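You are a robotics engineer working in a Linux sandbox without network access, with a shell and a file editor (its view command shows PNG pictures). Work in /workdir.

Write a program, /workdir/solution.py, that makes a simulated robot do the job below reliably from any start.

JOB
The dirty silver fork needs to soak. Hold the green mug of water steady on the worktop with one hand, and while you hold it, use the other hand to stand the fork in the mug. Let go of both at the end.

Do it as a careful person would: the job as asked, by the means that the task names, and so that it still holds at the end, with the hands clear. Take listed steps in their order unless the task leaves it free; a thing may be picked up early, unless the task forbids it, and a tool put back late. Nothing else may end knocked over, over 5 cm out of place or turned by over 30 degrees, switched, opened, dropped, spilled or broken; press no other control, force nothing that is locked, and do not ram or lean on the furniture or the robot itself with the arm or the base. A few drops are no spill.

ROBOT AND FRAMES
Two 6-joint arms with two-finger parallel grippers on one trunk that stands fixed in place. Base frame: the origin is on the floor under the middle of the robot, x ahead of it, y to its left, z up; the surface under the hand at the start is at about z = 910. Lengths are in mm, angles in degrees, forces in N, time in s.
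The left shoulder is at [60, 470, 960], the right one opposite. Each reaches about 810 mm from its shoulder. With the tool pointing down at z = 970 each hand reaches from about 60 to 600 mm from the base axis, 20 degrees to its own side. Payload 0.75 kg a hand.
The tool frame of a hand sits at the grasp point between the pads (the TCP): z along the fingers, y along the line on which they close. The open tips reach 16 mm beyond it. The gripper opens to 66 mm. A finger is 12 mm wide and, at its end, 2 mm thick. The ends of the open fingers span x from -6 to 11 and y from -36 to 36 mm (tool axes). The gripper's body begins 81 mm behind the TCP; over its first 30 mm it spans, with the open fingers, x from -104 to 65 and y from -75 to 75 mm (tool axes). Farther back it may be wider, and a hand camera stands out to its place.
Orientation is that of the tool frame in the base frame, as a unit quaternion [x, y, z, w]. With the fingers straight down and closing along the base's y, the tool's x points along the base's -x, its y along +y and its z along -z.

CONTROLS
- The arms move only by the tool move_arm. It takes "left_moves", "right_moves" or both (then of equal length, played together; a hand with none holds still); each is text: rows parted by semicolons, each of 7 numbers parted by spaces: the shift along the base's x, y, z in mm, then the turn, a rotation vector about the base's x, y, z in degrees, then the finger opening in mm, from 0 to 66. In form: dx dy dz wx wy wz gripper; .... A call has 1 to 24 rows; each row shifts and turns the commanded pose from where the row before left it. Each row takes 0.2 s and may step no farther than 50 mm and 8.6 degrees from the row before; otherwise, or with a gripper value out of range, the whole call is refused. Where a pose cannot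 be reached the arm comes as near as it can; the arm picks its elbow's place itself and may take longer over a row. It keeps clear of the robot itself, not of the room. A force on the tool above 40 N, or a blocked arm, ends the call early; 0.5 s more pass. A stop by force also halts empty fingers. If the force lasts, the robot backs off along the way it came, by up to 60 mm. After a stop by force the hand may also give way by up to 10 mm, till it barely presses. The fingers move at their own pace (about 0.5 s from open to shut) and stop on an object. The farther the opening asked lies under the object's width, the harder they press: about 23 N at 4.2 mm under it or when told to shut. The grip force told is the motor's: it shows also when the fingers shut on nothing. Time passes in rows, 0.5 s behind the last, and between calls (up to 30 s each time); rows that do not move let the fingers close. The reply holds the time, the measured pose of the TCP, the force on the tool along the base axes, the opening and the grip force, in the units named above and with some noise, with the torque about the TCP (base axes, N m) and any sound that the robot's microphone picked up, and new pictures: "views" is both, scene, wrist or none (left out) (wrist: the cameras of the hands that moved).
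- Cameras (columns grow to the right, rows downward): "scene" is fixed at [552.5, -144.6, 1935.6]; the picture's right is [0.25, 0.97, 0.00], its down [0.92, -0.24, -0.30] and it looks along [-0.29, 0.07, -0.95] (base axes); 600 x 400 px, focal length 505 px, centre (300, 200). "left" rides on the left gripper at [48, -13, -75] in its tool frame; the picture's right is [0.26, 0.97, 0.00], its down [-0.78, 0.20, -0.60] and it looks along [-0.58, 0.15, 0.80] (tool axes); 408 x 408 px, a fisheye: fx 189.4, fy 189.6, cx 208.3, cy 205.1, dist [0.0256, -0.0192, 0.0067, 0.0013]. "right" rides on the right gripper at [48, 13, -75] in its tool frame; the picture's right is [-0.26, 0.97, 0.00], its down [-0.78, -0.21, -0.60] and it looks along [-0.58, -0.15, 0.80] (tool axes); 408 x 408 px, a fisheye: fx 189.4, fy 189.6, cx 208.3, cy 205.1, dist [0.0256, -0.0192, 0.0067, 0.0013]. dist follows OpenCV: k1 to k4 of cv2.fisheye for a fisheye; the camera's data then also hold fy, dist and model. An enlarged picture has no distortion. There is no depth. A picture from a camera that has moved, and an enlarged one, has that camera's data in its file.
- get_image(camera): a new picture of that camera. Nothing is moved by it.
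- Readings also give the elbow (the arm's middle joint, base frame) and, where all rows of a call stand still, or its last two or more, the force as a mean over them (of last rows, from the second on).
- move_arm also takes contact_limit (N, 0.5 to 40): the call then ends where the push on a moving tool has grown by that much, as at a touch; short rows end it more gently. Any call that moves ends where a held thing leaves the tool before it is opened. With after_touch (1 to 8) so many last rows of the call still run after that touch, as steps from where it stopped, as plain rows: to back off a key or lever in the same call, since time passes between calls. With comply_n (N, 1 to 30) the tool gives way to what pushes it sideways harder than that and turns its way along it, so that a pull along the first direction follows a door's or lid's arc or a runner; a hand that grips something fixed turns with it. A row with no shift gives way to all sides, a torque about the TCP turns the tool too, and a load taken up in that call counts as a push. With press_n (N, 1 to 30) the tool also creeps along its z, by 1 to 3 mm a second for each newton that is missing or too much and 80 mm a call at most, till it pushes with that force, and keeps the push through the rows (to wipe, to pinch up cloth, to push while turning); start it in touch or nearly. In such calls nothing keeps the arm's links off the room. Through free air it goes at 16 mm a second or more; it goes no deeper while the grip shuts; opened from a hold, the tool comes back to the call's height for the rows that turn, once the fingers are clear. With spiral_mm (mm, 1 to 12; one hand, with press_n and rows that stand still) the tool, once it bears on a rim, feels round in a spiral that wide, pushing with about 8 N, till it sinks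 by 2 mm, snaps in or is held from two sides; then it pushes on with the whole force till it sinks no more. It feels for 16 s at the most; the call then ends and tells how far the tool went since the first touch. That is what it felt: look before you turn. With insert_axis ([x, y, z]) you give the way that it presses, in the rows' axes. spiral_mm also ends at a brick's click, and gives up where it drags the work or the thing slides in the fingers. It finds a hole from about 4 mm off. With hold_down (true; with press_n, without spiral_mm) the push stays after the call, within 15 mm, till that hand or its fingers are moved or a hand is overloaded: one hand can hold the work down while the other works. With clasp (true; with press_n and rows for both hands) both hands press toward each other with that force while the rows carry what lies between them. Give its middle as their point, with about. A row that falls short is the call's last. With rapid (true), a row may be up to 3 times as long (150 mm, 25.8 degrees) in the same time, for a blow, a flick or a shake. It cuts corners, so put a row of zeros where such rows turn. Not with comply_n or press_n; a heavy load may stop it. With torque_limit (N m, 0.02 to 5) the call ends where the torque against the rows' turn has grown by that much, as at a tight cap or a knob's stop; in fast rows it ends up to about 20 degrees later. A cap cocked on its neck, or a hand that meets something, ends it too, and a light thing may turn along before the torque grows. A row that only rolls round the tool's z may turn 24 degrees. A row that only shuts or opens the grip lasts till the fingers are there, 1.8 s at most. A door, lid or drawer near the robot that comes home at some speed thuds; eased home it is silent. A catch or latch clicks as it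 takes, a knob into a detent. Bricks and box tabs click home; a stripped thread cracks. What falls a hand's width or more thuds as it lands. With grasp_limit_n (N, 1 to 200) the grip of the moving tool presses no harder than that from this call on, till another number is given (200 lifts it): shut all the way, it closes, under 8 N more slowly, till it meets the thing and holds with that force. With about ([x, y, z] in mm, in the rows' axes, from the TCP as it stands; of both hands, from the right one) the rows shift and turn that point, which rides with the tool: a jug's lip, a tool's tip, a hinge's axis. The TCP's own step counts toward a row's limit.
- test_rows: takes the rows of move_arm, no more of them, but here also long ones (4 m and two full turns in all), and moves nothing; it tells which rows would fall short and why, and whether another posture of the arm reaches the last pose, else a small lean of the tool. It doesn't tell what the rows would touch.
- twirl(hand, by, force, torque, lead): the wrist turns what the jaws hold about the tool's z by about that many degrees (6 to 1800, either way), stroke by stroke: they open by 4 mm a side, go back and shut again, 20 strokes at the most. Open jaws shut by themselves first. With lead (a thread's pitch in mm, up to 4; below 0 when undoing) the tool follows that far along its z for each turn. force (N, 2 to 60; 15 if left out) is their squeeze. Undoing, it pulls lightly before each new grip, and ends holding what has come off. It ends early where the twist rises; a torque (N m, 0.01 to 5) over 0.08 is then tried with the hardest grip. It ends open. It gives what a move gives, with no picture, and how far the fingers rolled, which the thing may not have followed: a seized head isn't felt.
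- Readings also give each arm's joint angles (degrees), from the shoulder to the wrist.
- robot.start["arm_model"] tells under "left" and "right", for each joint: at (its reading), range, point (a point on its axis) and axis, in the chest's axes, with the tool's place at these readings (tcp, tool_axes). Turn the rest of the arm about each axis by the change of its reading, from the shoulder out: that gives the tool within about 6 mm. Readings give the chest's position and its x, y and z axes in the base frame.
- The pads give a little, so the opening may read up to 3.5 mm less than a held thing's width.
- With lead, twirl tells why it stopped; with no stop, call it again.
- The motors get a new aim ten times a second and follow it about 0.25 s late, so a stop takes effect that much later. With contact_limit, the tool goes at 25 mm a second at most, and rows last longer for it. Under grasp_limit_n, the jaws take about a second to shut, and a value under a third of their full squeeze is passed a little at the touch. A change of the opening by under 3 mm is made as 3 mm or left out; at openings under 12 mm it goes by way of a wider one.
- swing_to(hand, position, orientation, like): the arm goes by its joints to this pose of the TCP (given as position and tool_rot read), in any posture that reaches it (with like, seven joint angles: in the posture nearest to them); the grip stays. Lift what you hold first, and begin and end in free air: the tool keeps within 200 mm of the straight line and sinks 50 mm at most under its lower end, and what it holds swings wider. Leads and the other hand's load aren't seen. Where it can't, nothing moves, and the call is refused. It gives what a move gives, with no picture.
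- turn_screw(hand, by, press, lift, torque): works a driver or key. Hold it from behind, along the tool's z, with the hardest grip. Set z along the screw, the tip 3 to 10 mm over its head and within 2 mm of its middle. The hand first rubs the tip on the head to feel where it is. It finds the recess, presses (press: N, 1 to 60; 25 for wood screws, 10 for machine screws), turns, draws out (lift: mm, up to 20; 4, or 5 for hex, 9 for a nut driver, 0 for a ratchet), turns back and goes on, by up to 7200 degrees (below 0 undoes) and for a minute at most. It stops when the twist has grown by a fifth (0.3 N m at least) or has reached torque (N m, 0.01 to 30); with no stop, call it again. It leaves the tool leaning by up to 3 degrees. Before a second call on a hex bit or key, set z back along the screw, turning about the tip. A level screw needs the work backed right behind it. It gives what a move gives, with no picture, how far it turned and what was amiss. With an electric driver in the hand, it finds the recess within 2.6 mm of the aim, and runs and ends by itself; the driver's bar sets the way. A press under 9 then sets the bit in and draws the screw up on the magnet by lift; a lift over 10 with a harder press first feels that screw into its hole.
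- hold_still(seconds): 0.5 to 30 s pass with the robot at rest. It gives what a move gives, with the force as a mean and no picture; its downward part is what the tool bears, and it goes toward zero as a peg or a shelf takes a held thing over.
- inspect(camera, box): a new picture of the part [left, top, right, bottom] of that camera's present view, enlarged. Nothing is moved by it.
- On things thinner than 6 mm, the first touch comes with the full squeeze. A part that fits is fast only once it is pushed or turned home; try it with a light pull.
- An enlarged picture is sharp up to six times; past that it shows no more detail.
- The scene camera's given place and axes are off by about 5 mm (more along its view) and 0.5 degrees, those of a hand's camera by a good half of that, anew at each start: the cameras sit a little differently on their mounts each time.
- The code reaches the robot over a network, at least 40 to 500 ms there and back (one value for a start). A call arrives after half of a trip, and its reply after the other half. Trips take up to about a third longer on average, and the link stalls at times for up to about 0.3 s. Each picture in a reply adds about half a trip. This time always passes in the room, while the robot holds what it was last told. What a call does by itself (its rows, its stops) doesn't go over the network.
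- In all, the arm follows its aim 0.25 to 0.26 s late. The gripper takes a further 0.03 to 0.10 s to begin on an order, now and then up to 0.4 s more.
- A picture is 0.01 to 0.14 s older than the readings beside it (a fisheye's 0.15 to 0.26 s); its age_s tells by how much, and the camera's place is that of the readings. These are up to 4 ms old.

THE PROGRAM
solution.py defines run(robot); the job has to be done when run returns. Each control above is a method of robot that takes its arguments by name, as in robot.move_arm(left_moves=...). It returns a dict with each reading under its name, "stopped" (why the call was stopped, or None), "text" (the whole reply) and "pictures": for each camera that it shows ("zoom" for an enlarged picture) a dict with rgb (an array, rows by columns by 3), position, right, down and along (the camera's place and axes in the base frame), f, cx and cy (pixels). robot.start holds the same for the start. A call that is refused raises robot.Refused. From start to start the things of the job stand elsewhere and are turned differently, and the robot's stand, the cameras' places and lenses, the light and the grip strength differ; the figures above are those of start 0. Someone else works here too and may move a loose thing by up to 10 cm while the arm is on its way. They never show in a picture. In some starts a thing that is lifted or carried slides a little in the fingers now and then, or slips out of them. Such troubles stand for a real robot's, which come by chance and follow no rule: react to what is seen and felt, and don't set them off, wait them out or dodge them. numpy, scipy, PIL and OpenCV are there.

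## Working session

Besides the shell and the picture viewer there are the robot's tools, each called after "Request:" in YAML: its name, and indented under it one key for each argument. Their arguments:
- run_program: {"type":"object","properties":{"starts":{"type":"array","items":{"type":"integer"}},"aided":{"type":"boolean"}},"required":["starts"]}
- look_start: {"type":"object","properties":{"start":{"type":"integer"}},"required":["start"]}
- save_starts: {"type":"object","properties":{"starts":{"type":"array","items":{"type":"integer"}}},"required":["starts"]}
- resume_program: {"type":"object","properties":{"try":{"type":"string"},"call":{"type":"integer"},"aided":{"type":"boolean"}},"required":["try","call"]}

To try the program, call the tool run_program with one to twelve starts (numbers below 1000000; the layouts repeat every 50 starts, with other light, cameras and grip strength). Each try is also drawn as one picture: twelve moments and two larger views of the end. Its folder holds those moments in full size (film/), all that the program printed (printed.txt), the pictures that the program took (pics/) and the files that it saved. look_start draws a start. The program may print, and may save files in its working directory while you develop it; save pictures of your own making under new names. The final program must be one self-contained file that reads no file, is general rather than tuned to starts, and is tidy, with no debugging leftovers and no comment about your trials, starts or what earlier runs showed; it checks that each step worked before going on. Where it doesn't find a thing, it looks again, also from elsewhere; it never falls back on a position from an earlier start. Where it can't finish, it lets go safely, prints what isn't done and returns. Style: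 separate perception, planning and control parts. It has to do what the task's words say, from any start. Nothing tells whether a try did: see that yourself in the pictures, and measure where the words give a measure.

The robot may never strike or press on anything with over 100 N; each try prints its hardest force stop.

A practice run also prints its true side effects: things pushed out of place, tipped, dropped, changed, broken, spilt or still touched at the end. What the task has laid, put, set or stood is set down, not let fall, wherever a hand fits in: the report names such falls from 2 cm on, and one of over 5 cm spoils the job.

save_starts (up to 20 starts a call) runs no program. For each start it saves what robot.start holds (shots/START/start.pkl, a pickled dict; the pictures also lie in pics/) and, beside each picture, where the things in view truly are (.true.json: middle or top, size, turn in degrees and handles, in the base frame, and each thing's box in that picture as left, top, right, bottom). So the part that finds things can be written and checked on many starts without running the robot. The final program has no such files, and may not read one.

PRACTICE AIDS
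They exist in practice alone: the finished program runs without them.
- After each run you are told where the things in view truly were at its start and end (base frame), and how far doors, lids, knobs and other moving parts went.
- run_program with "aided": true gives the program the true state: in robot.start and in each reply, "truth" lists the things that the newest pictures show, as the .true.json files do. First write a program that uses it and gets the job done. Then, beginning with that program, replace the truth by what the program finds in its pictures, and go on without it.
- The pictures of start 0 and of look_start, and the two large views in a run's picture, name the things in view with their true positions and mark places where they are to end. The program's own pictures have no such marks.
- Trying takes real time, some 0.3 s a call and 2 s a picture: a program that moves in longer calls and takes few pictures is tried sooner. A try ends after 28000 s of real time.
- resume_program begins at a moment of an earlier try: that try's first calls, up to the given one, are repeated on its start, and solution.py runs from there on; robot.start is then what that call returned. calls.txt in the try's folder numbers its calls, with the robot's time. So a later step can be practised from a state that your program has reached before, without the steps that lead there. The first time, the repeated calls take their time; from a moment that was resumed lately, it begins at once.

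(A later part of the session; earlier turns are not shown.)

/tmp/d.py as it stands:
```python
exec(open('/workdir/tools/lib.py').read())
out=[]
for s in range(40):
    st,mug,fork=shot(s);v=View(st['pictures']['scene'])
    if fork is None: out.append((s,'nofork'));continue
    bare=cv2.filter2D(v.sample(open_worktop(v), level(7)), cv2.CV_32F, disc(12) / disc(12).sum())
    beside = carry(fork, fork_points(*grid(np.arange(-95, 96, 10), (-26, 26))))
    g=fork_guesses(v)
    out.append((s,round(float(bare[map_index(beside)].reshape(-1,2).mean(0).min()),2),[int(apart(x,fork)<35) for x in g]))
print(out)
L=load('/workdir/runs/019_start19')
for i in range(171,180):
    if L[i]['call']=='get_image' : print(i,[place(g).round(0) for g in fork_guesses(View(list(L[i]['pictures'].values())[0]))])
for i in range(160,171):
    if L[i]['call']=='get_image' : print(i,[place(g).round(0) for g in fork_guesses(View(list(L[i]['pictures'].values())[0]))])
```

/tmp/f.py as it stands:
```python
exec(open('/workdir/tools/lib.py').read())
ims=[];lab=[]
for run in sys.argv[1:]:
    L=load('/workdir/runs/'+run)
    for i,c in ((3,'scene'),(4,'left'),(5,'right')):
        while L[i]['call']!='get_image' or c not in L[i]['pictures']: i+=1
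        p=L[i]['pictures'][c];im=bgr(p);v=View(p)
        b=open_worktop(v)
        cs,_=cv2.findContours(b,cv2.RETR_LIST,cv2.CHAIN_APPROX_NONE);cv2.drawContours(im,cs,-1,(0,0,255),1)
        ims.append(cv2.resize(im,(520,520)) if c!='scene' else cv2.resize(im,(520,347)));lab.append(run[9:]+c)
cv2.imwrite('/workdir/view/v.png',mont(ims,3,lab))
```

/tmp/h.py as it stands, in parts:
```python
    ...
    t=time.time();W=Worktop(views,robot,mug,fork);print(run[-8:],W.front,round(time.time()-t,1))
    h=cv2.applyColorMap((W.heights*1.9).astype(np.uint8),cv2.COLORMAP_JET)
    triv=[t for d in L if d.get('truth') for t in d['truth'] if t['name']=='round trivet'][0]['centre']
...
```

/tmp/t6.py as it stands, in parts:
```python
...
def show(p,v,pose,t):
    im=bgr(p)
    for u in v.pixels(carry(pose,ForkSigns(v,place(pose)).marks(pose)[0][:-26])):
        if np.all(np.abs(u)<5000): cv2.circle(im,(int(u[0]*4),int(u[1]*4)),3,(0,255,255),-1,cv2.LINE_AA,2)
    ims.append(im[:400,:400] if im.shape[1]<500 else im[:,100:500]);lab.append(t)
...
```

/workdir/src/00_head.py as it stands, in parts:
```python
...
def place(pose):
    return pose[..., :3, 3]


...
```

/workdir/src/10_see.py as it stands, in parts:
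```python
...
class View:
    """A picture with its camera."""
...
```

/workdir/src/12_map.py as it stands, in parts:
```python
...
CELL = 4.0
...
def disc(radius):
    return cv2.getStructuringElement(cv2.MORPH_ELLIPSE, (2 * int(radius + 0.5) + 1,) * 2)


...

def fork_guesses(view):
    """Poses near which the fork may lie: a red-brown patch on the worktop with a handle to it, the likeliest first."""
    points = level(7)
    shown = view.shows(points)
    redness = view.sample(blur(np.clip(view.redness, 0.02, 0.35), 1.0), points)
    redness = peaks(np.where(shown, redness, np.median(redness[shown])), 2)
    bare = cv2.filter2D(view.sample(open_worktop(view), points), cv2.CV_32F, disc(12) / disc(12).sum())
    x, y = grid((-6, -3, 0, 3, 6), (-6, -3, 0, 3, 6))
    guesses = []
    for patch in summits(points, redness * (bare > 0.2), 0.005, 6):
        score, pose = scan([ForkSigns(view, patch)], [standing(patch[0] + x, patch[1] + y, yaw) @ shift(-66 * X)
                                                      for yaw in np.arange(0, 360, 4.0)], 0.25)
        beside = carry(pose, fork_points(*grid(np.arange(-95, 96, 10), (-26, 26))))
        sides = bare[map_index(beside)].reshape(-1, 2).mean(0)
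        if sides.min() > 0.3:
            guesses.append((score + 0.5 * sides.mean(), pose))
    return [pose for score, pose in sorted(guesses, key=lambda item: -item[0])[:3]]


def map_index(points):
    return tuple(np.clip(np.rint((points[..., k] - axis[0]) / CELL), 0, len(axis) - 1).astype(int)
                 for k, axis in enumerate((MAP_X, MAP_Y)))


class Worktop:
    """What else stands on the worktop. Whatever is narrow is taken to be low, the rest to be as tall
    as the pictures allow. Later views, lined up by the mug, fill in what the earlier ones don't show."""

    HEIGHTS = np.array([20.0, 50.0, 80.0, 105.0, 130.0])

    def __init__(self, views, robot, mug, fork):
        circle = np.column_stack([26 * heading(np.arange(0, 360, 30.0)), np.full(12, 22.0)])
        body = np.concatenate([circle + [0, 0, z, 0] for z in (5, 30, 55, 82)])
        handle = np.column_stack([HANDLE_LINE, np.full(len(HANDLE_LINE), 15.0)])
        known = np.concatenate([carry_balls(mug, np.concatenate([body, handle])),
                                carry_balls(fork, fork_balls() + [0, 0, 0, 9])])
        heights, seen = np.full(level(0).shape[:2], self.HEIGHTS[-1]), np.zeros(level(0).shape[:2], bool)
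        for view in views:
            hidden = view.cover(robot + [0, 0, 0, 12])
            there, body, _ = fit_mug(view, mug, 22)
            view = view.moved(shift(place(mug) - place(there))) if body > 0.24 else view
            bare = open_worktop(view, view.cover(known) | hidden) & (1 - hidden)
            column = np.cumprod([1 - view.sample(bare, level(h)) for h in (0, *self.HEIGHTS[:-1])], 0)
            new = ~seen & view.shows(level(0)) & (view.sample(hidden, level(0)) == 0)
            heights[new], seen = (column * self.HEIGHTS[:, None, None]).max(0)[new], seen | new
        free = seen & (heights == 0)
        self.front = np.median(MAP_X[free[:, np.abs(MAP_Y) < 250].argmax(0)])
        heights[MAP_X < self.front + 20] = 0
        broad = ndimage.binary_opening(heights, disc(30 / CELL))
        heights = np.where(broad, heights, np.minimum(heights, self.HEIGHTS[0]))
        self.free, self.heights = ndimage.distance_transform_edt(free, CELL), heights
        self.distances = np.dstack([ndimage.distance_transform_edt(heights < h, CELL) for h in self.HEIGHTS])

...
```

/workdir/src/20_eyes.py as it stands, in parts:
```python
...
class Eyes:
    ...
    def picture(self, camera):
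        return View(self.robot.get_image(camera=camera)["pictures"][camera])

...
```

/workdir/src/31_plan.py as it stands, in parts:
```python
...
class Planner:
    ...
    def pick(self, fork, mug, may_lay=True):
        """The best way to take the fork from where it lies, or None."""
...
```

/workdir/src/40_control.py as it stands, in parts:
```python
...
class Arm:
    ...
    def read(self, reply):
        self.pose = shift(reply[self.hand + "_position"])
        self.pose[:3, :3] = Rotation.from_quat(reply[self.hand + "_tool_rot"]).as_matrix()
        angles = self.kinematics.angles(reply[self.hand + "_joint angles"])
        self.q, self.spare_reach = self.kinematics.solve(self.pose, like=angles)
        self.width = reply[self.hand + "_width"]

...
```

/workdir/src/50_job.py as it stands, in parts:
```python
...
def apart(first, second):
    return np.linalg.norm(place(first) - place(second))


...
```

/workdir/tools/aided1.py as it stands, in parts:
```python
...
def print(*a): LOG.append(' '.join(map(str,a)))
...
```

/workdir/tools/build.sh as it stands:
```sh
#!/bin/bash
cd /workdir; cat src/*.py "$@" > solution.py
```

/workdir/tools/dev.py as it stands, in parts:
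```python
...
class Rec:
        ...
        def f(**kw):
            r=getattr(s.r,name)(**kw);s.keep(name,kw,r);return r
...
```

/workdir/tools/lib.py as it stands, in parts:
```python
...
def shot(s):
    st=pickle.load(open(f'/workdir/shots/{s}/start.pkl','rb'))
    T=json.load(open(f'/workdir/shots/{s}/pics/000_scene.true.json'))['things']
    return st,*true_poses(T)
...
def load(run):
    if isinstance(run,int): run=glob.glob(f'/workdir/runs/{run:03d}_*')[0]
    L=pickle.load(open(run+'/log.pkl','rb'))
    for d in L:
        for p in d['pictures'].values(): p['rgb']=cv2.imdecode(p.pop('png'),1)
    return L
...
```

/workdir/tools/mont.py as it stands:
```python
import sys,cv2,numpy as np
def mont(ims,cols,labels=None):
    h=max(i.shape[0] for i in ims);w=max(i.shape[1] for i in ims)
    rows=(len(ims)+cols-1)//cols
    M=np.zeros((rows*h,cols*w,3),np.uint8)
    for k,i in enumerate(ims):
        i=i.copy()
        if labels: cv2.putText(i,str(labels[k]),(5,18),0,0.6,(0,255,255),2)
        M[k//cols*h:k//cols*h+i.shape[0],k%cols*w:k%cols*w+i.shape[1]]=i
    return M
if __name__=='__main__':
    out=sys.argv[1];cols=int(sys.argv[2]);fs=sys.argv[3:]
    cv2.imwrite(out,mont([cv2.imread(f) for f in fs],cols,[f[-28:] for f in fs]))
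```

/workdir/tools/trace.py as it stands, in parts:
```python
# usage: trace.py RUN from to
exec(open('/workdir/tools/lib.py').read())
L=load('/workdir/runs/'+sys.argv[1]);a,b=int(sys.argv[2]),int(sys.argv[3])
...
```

View /workdir/view/v.png

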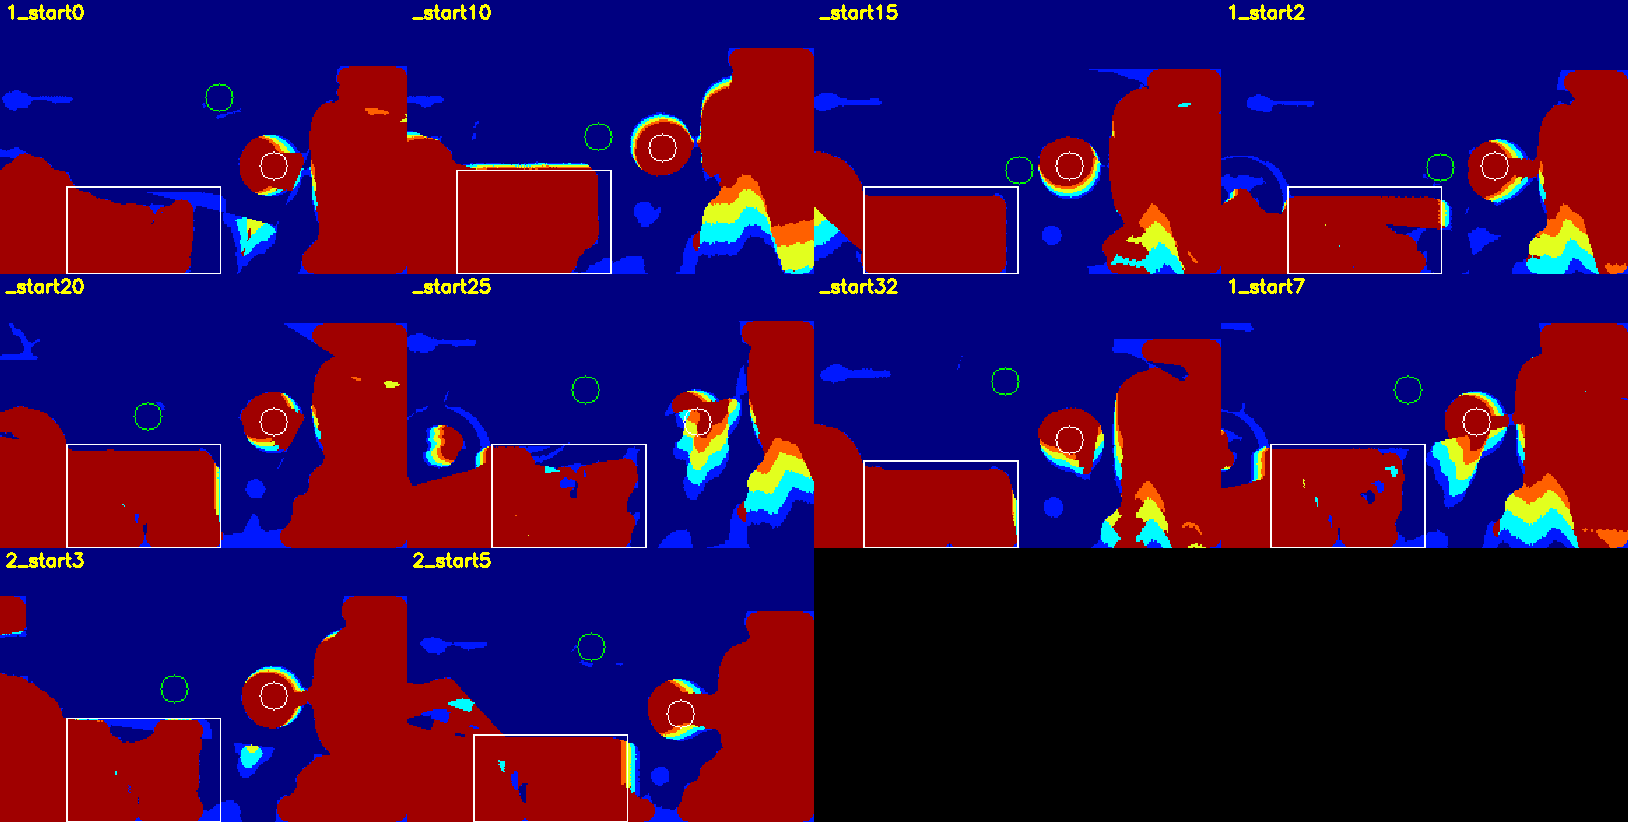

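```bash
cd /workdir && python3 - <<'E'
def sub(f,a,b):
    s=open(f).read();assert s.count(a)==1,(f,a,s.count(a));open(f,'w').write(s.replace(a,b))
sub('src/12_map.py','''        broad = ndimage.binary_opening(heights, disc(30 / CELL))
        heights = np.where(broad, heights, np.minimum(heights, self.HEIGHTS[0]))
''','''        broad, large = (cv2.morphologyEx(np.uint8(heights > 0), cv2.MORPH_OPEN, disc(radius / CELL)) for radius in (30, 110))
        heights = np.where(broad, heights, np.minimum(heights, self.HEIGHTS[0]))
        heights = np.maximum(heights, cv2.dilate(heights * large, disc(28 / CELL)))
''')
sub('src/12_map.py','''    """What else stands on the worktop. Whatever is narrow is taken to be low, the rest to be as tall
    as the pictures allow. Later views, lined up by the mug, fill in what the earlier ones don't show."""''',
'''    """What else stands on the worktop. Whatever is narrow is taken to be low, the rest to be as
    tall as the pictures allow, and large things to overhang their foot. Later views, lined up
    by the mug, fill in what the earlier ones don't show."""''')
s=open('/tmp/h.py').read()
s=s.replace("    h=cv2.apply","    P.worktop=W;pk=P.pick(fork,mug);print('      ',pk and (round(pk.cost,1),pk.hand,[x if isinstance(x,str) else float(x) for x in pk.info]))\n    h=cv2.apply")
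open('/tmp/h.py','w').write(s)
E
python3 /tmp/h.py 021 022_start3 022_start5; sed -i '/^L=load/,$d' /tmp/d.py; python3 /tmp/d.py
```

```text
    [-1. -1.] 0.32    [ 5. -5.] 0.36    [-45. -40.] 0.381_start0 288.0 0.6
       (np.float64(2.1), 'left', [-46.0, 60.0, 180.0, 0.0, 'T', 165.0, 180.0, 16.0, 46.0, 2.1, 0.0])
    [-0. -1.] 0.33    [ 30. -30.] 0.3    [68. 52.] 0.37_start10 236.0 0.7
       (np.float64(3.6), 'right', ['lay', 0.0, 120.0, 9.0, 180.0, 1.4, 2.0])
    [1. 0.] 0.37    [27.  9.] 0.31    [22. 40.] 0.31_start15 296.0 0.6
       (np.float64(4.9), 'right', ['lay', -25.0, 120.0, 0.0, 180.0, 0.0, 4.6])
    [-1. -1.] 0.31    [-19. -24.] 0.38    [  0. -17.] 0.451_start2 300.0 0.7
       None
    [1. 0.] 0.34    [13. 13.] 0.43    [-38. -40.] 0.38_start20 240.0 0.6
       (np.float64(0.1), 'right', [-46.0, 60.0, 180.0, 0.0, 'H', 195.0, 0.0, 16.0, 50.0, 0.0, 0.1])
    [ 0. -1.] 0.29    [ 57. -49.] 0.26    [-18. -26.] 0.43_start25 232.0 0.7
       (np.float64(3.1), 'right', ['lay', -25.0, 105.0, 0.0, 0.0, 0.0, 2.9])
    [ 1. -0.] 0.36    [  8. -29.] 0.34    [-14.  51.] 0.19_start32 284.0 0.6
       (np.float64(2.9), 'right', [-46.0, 60.0, 180.0, 5.0, 'T', 225.0, 0.0, 23.0, 34.0, 2.2, 0.1])
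    [ 0. -1.] 0.33    [-15. -10.] 0.37    [-7. 33.] 0.41_start7 240.0 0.6
       (np.float64(4.9), 'right', [-46.0, 105.0, 180.0, 0.0, 'H', 270.0, -90.0, 23.0, 18.0, 1.5, 2.1])
    [-0. -0.] 0.28    [-32.  38.] 0.37    [-20. -19.] 0.432_start3 236.0 0.7
       (np.float64(0.1), 'right', [-46.0, 60.0, 180.0, 0.0, 'H', 210.0, 0.0, 16.0, 42.0, 0.0, 0.1])
    [-1. -0.] 0.29    [-28.  13.] 0.31    [14. 26.] 0.342_start5 280.0 0.6
       (np.float64(1.0), 'left', [-46.0, 48.0, 180.0, 0.0, 'H', 75.0, 0.0, 16.0, 48.0, 0.3, 0.0])
[(0, 0.81, [1]), (1, 0.65, [1, 0]), (2, 0.77, [1]), (3, 0.7, [1, 0]), (4, 0.68, [1]), (5, 0.81, [1]), (6, 0.79, [1]), (7, 0.81, [1, 0, 0]), (8, 0.74, [1, 0]), (9, 0.54, [1]), (10, 0.61, [1]), (11, 0.81, [1, 0]), (12, 0.79, [1]), (13, 0.79, [1]), (14, 0.48, [1]), (15, 0.75, [1, 0, 0]), (16, 0.77, [1]), (17, 0.63, [1]), (18, 0.82, [1]), (19, 0.82, [1]), (20, 0.54, [1]), (21, 0.74, [1, 0]), (22, 0.78, [1]), (23, 0.32, []), (24, 0.77, [1, 0, 0]), (25, 0.78, [1, 0, 0]), (26, 0.49, [1]), (27, 0.78, [1]), (28, 0.82, [1, 0]), (29, 0.8, [1, 0, 0]), (30, 0.83, [1, 0]), (31, 0.78, [1]), (32, 0.69, [1]), (33, 0.78, [1]), (34, 0.8, [1]), (35, 0.69, [1]), (36, 0.77, [1, 0, 0]), (37, 0.82, [1]), (38, 0.79, [1]), (39, 0.77, [1])]
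```

View /workdir/view/v.png

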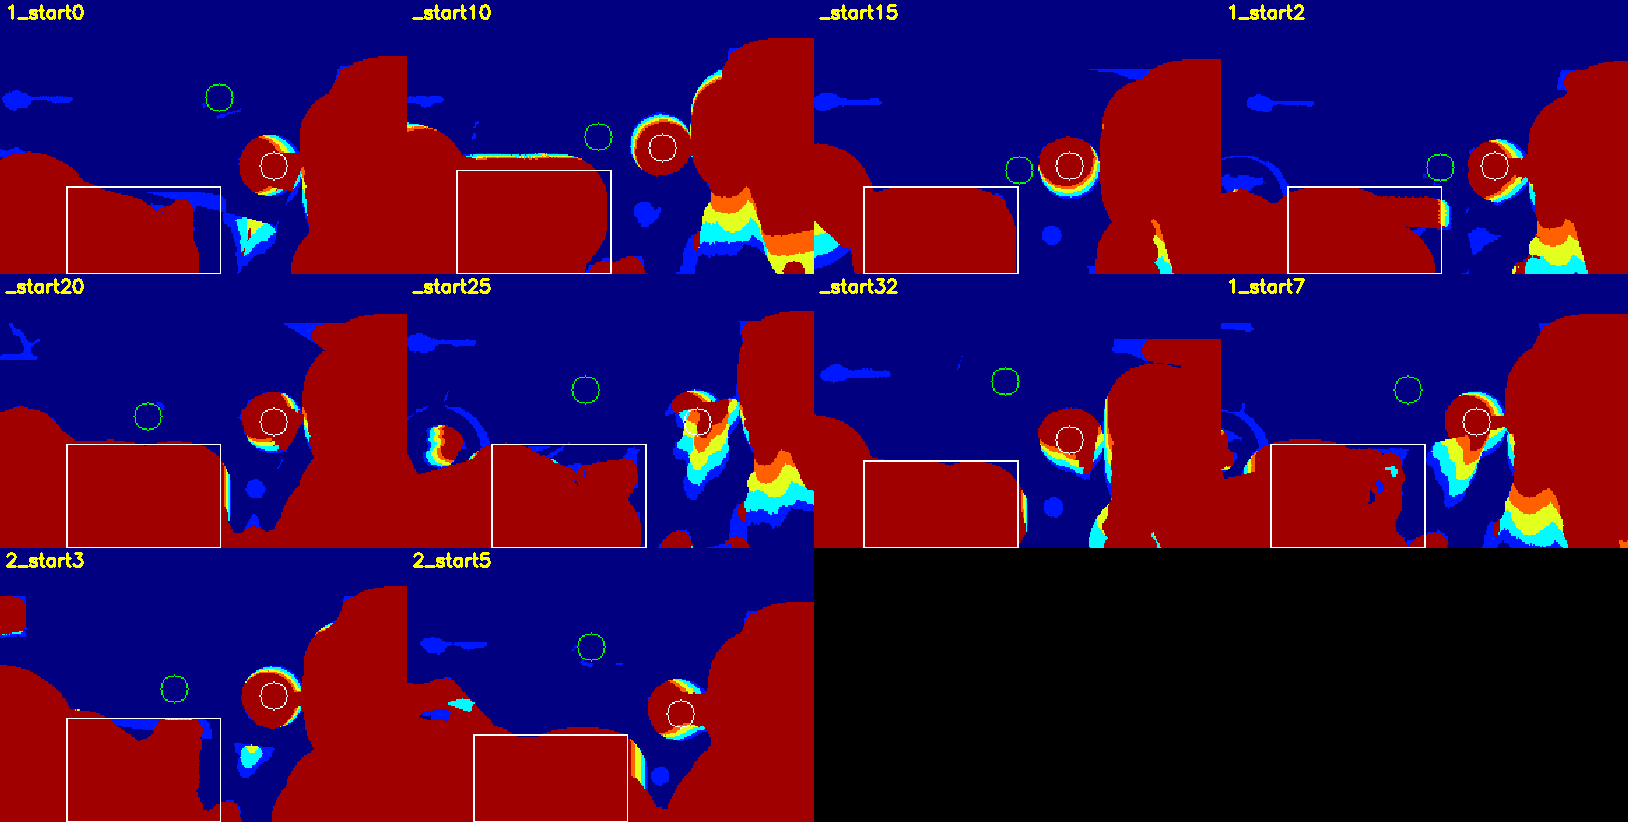

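```bash
cd /workdir && python3 - <<'E'
def sub(f,a,b):
    s=open(f).read();assert s.count(a)==1,(f,a,s.count(a));open(f,'w').write(s.replace(a,b))
sub('src/12_map.py','''        broad, large = (cv2.morphologyEx(np.uint8(heights > 0), cv2.MORPH_OPEN, disc(radius / CELL)) for radius in (30, 110))
''','''        broad, large = (cv2.dilate(cv2.erode(np.uint8(heights > 0), disc(core / CELL)), disc(reach / CELL))
                        for core, reach in ((30, 30), (105, 200)))
''')
E
python3 /tmp/h.py 021_start0 021_start25 021_start7 022_start3 | grep -v "^    \["; cp view/v.png view/v1.png; python3 /tmp/f.py 020_start23; python3 -c "
import cv2,numpy as np
a=cv2.imread('/workdir/view/v1.png');b=cv2.imread('/workdir/view/v.png');w=min(a.shape[1],b.shape[1]);cv2.imwrite('/workdir/view/v.png',np.vstack([a[:,:w],b[:,:w]]))"
```

```text
       (np.float64(2.1), 'left', [-46.0, 60.0, 180.0, 0.0, 'T', 165.0, 180.0, 16.0, 46.0, 2.1, 0.0])
       (np.float64(3.2), 'right', ['lay', -25.0, 105.0, 0.0, 0.0, 0.0, 3.0])
       (np.float64(4.9), 'right', [-46.0, 105.0, 180.0, 0.0, 'H', 270.0, -90.0, 23.0, 18.0, 1.5, 2.1])
       (np.float64(0.1), 'right', [-46.0, 60.0, 180.0, 0.0, 'H', 210.0, 0.0, 16.0, 42.0, 0.0, 0.1])
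```

View /workdir/view/v.png

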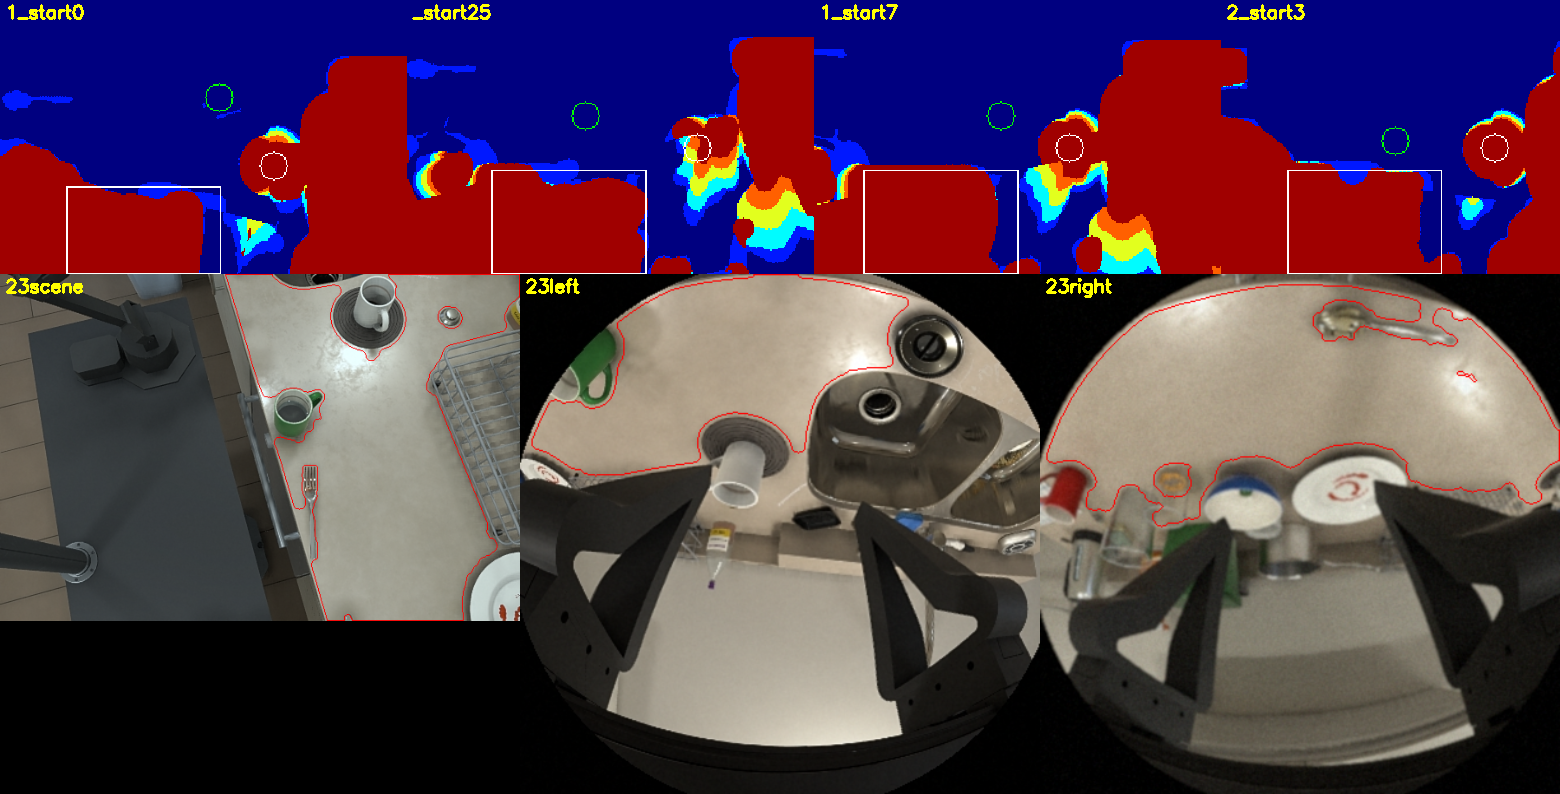

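```bash
cd /workdir && cat > /tmp/j.py <<'E'
exec(open('/workdir/tools/lib.py').read())
import inspect
src=open('/workdir/src/12_map.py').read();a=src.index('def fork_guesses');b=src.index('def map_index')
exec(src[a:b].replace('if sides.min() > 0.3:','if 1:').replace('guesses.append((score + 0.5 * sides.mean(), pose))','guesses.append((score + 0.5 * sides.mean(), (pose,score,sides.min())))').replace('[:3]',''))
false=[];true=[]
for s in range(40):
    st,mug,fork=shot(s);v=View(st['pictures']['scene'])
    for pose,score,side in fork_guesses(v):
        (true if apart(pose,fork)<35 else false).append((s,round(float(score),2),round(float(side),2),place(pose)[:2].round(0).tolist()))
print('true',sorted([t[:3] for t in true],key=lambda t:t[1])[:8],sorted([t[:3] for t in true],key=lambda t:t[2])[:4])
print('false',sorted([f for f in false if f[2]>0.12],key=lambda t:-t[1])[:16])
L=load('/workdir/runs/019_start19')
for i in range(150,185):
    if L[i]['call']=='get_image' and 'scene' in L[i]['pictures']: print(i,[(place(g).round(0),round(sc,2),round(sd,2)) for g,sc,sd in fork_guesses(View(L[i]['pictures']['scene']))])
E
python3 /tmp/j.py; grep -n "survey\|fork \[" runs/019_start19/log.txt | cut -c1-150 | tail -22
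```

```text
true [(20, 0.38, 0.51), (10, 0.39, 0.62), (24, 0.44, 0.79), (15, 0.45, 0.77), (23, 0.45, 0.27), (19, 0.47, 0.83), (35, 0.47, 0.71), (27, 0.48, 0.78)] [(23, 0.45, 0.27), (26, 0.58, 0.41), (14, 0.55, 0.48), (20, 0.38, 0.51)]
false [(38, 0.59, 0.17, [232.0, -301.0]), (38, 0.56, 0.17, [232.0, -368.0]), (11, 0.48, 0.31, [575.0, -409.0]), (33, 0.48, 0.13, [235.0, 352.0]), (8, 0.47, 0.14, [611.0, -262.0]), (8, 0.46, 0.32, [561.0, -310.0]), (24, 0.46, 0.47, [555.0, -557.0]), (25, 0.46, 0.48, [559.0, -357.0]), (7, 0.45, 0.15, [567.0, -455.0]), (36, 0.45, 0.39, [611.0, -412.0]), (19, 0.43, 0.16, [659.0, -389.0]), (1, 0.42, 0.28, [552.0, -254.0]), (2, 0.41, 0.18, [660.0, -381.0]), (15, 0.41, 0.3, [603.0, -296.0]), (28, 0.4, 0.3, [648.0, -242.0]), (21, 0.39, 0.76, [400.0, -408.0])]
167 [(array([ 659., -389.,  910.]), np.float64(0.43), np.float32(0.16)), (array([292., -87., 910.]), np.float64(0.3), np.float32(0.13)), (array([279.,  49., 910.]), np.float64(0.3), np.float32(0.05)), (array([ 246., -399.,  910.]), np.float64(0.31), np.float32(0.0)), (array([ 241., -318.,  910.]), np.float64(0.3), np.float32(0.0)), (array([237., 235., 910.]), np.float64(0.3), np.float32(0.0))]
193:    fork [472] [11, -19, 0, 0, 0, -4] 0.62 0.0  
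194:    fork [474] [5, 6, 0, 0, 0, -8] 0.36 0.0  
195:    fork [476] [-5, 10, 0, 0, 0, 5] 0.44 0.0  
196:    fork [478] [0, -2, 0, 0, 0, -2] 0.33 0.05  
197:    fork [480] [7, 7, 0, 0, 0, -3] 0.16 0.02  
198:    fork [482] [2, 2, 0, 0, 0, 2] 0.25 0.02  
199:    fork [489] [5, -19, 0, 0, 0, -18] 0.29 -0.0  
200:    fork [491] [0, 1, 0, 0, 0, -2] 0.01 0.13  
201:    fork [493] [-28, 9, 0, 0, 0, 0] 0.23 0.0  
202:    fork [495] [8, 8, 0, 0, 0, -6] 0.46 0.0  
203:    fork [497] [5, -7, 0, 0, 0, 0] 0.49 -0.0  
204:    fork [499] [2, 15, 0, 0, 0, -5] 0.33 -0.0  
205:    fork [501] [-2, 4, 0, 0, 0, 2] 0.24 -0.0  
206:    fork [503] [12, -1, 0, 0, 0, 1] 0.35 0.02  
207:    fork [505] [-4, -7, 0, 0, 0, 4] 0.25 -0.0  
208:    fork [512] [0, 1, 0, 0, 0, -2] 0.01 0.13  
209:    fork [514] [1, 1, 0, 0, 0, -5] 0.25 0.01  
210:    fork [516] [6, -14, 0, 0, 0, -14] 0.28 0.0  
211:    fork [518] [13, -20, 0, 0, 0, -4] 0.4 0.0  
212:    fork [520] [1, 5, 0, 0, 0, 0] 0.41 0.13  
213:survey fork(264 231 910 y-87) mug(385 -26 910 y36) front 292.0 | F 408 -33 998 y168 t60 z908 M 380 -28 y36
215:    fork [525] [-1, 3, -6, 1, -1, -2] 0.64 0.02  
```

```bash
cd /workdir && sed -i 's/if sides.min() > 0.3:/if sides.min() > 0.22:/' src/12_map.py && tools/build.sh tools/dev.py tools/devrun.py && python3 -m pyflakes solution.py 2>/dev/null | head
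```

```text
(no output)
```

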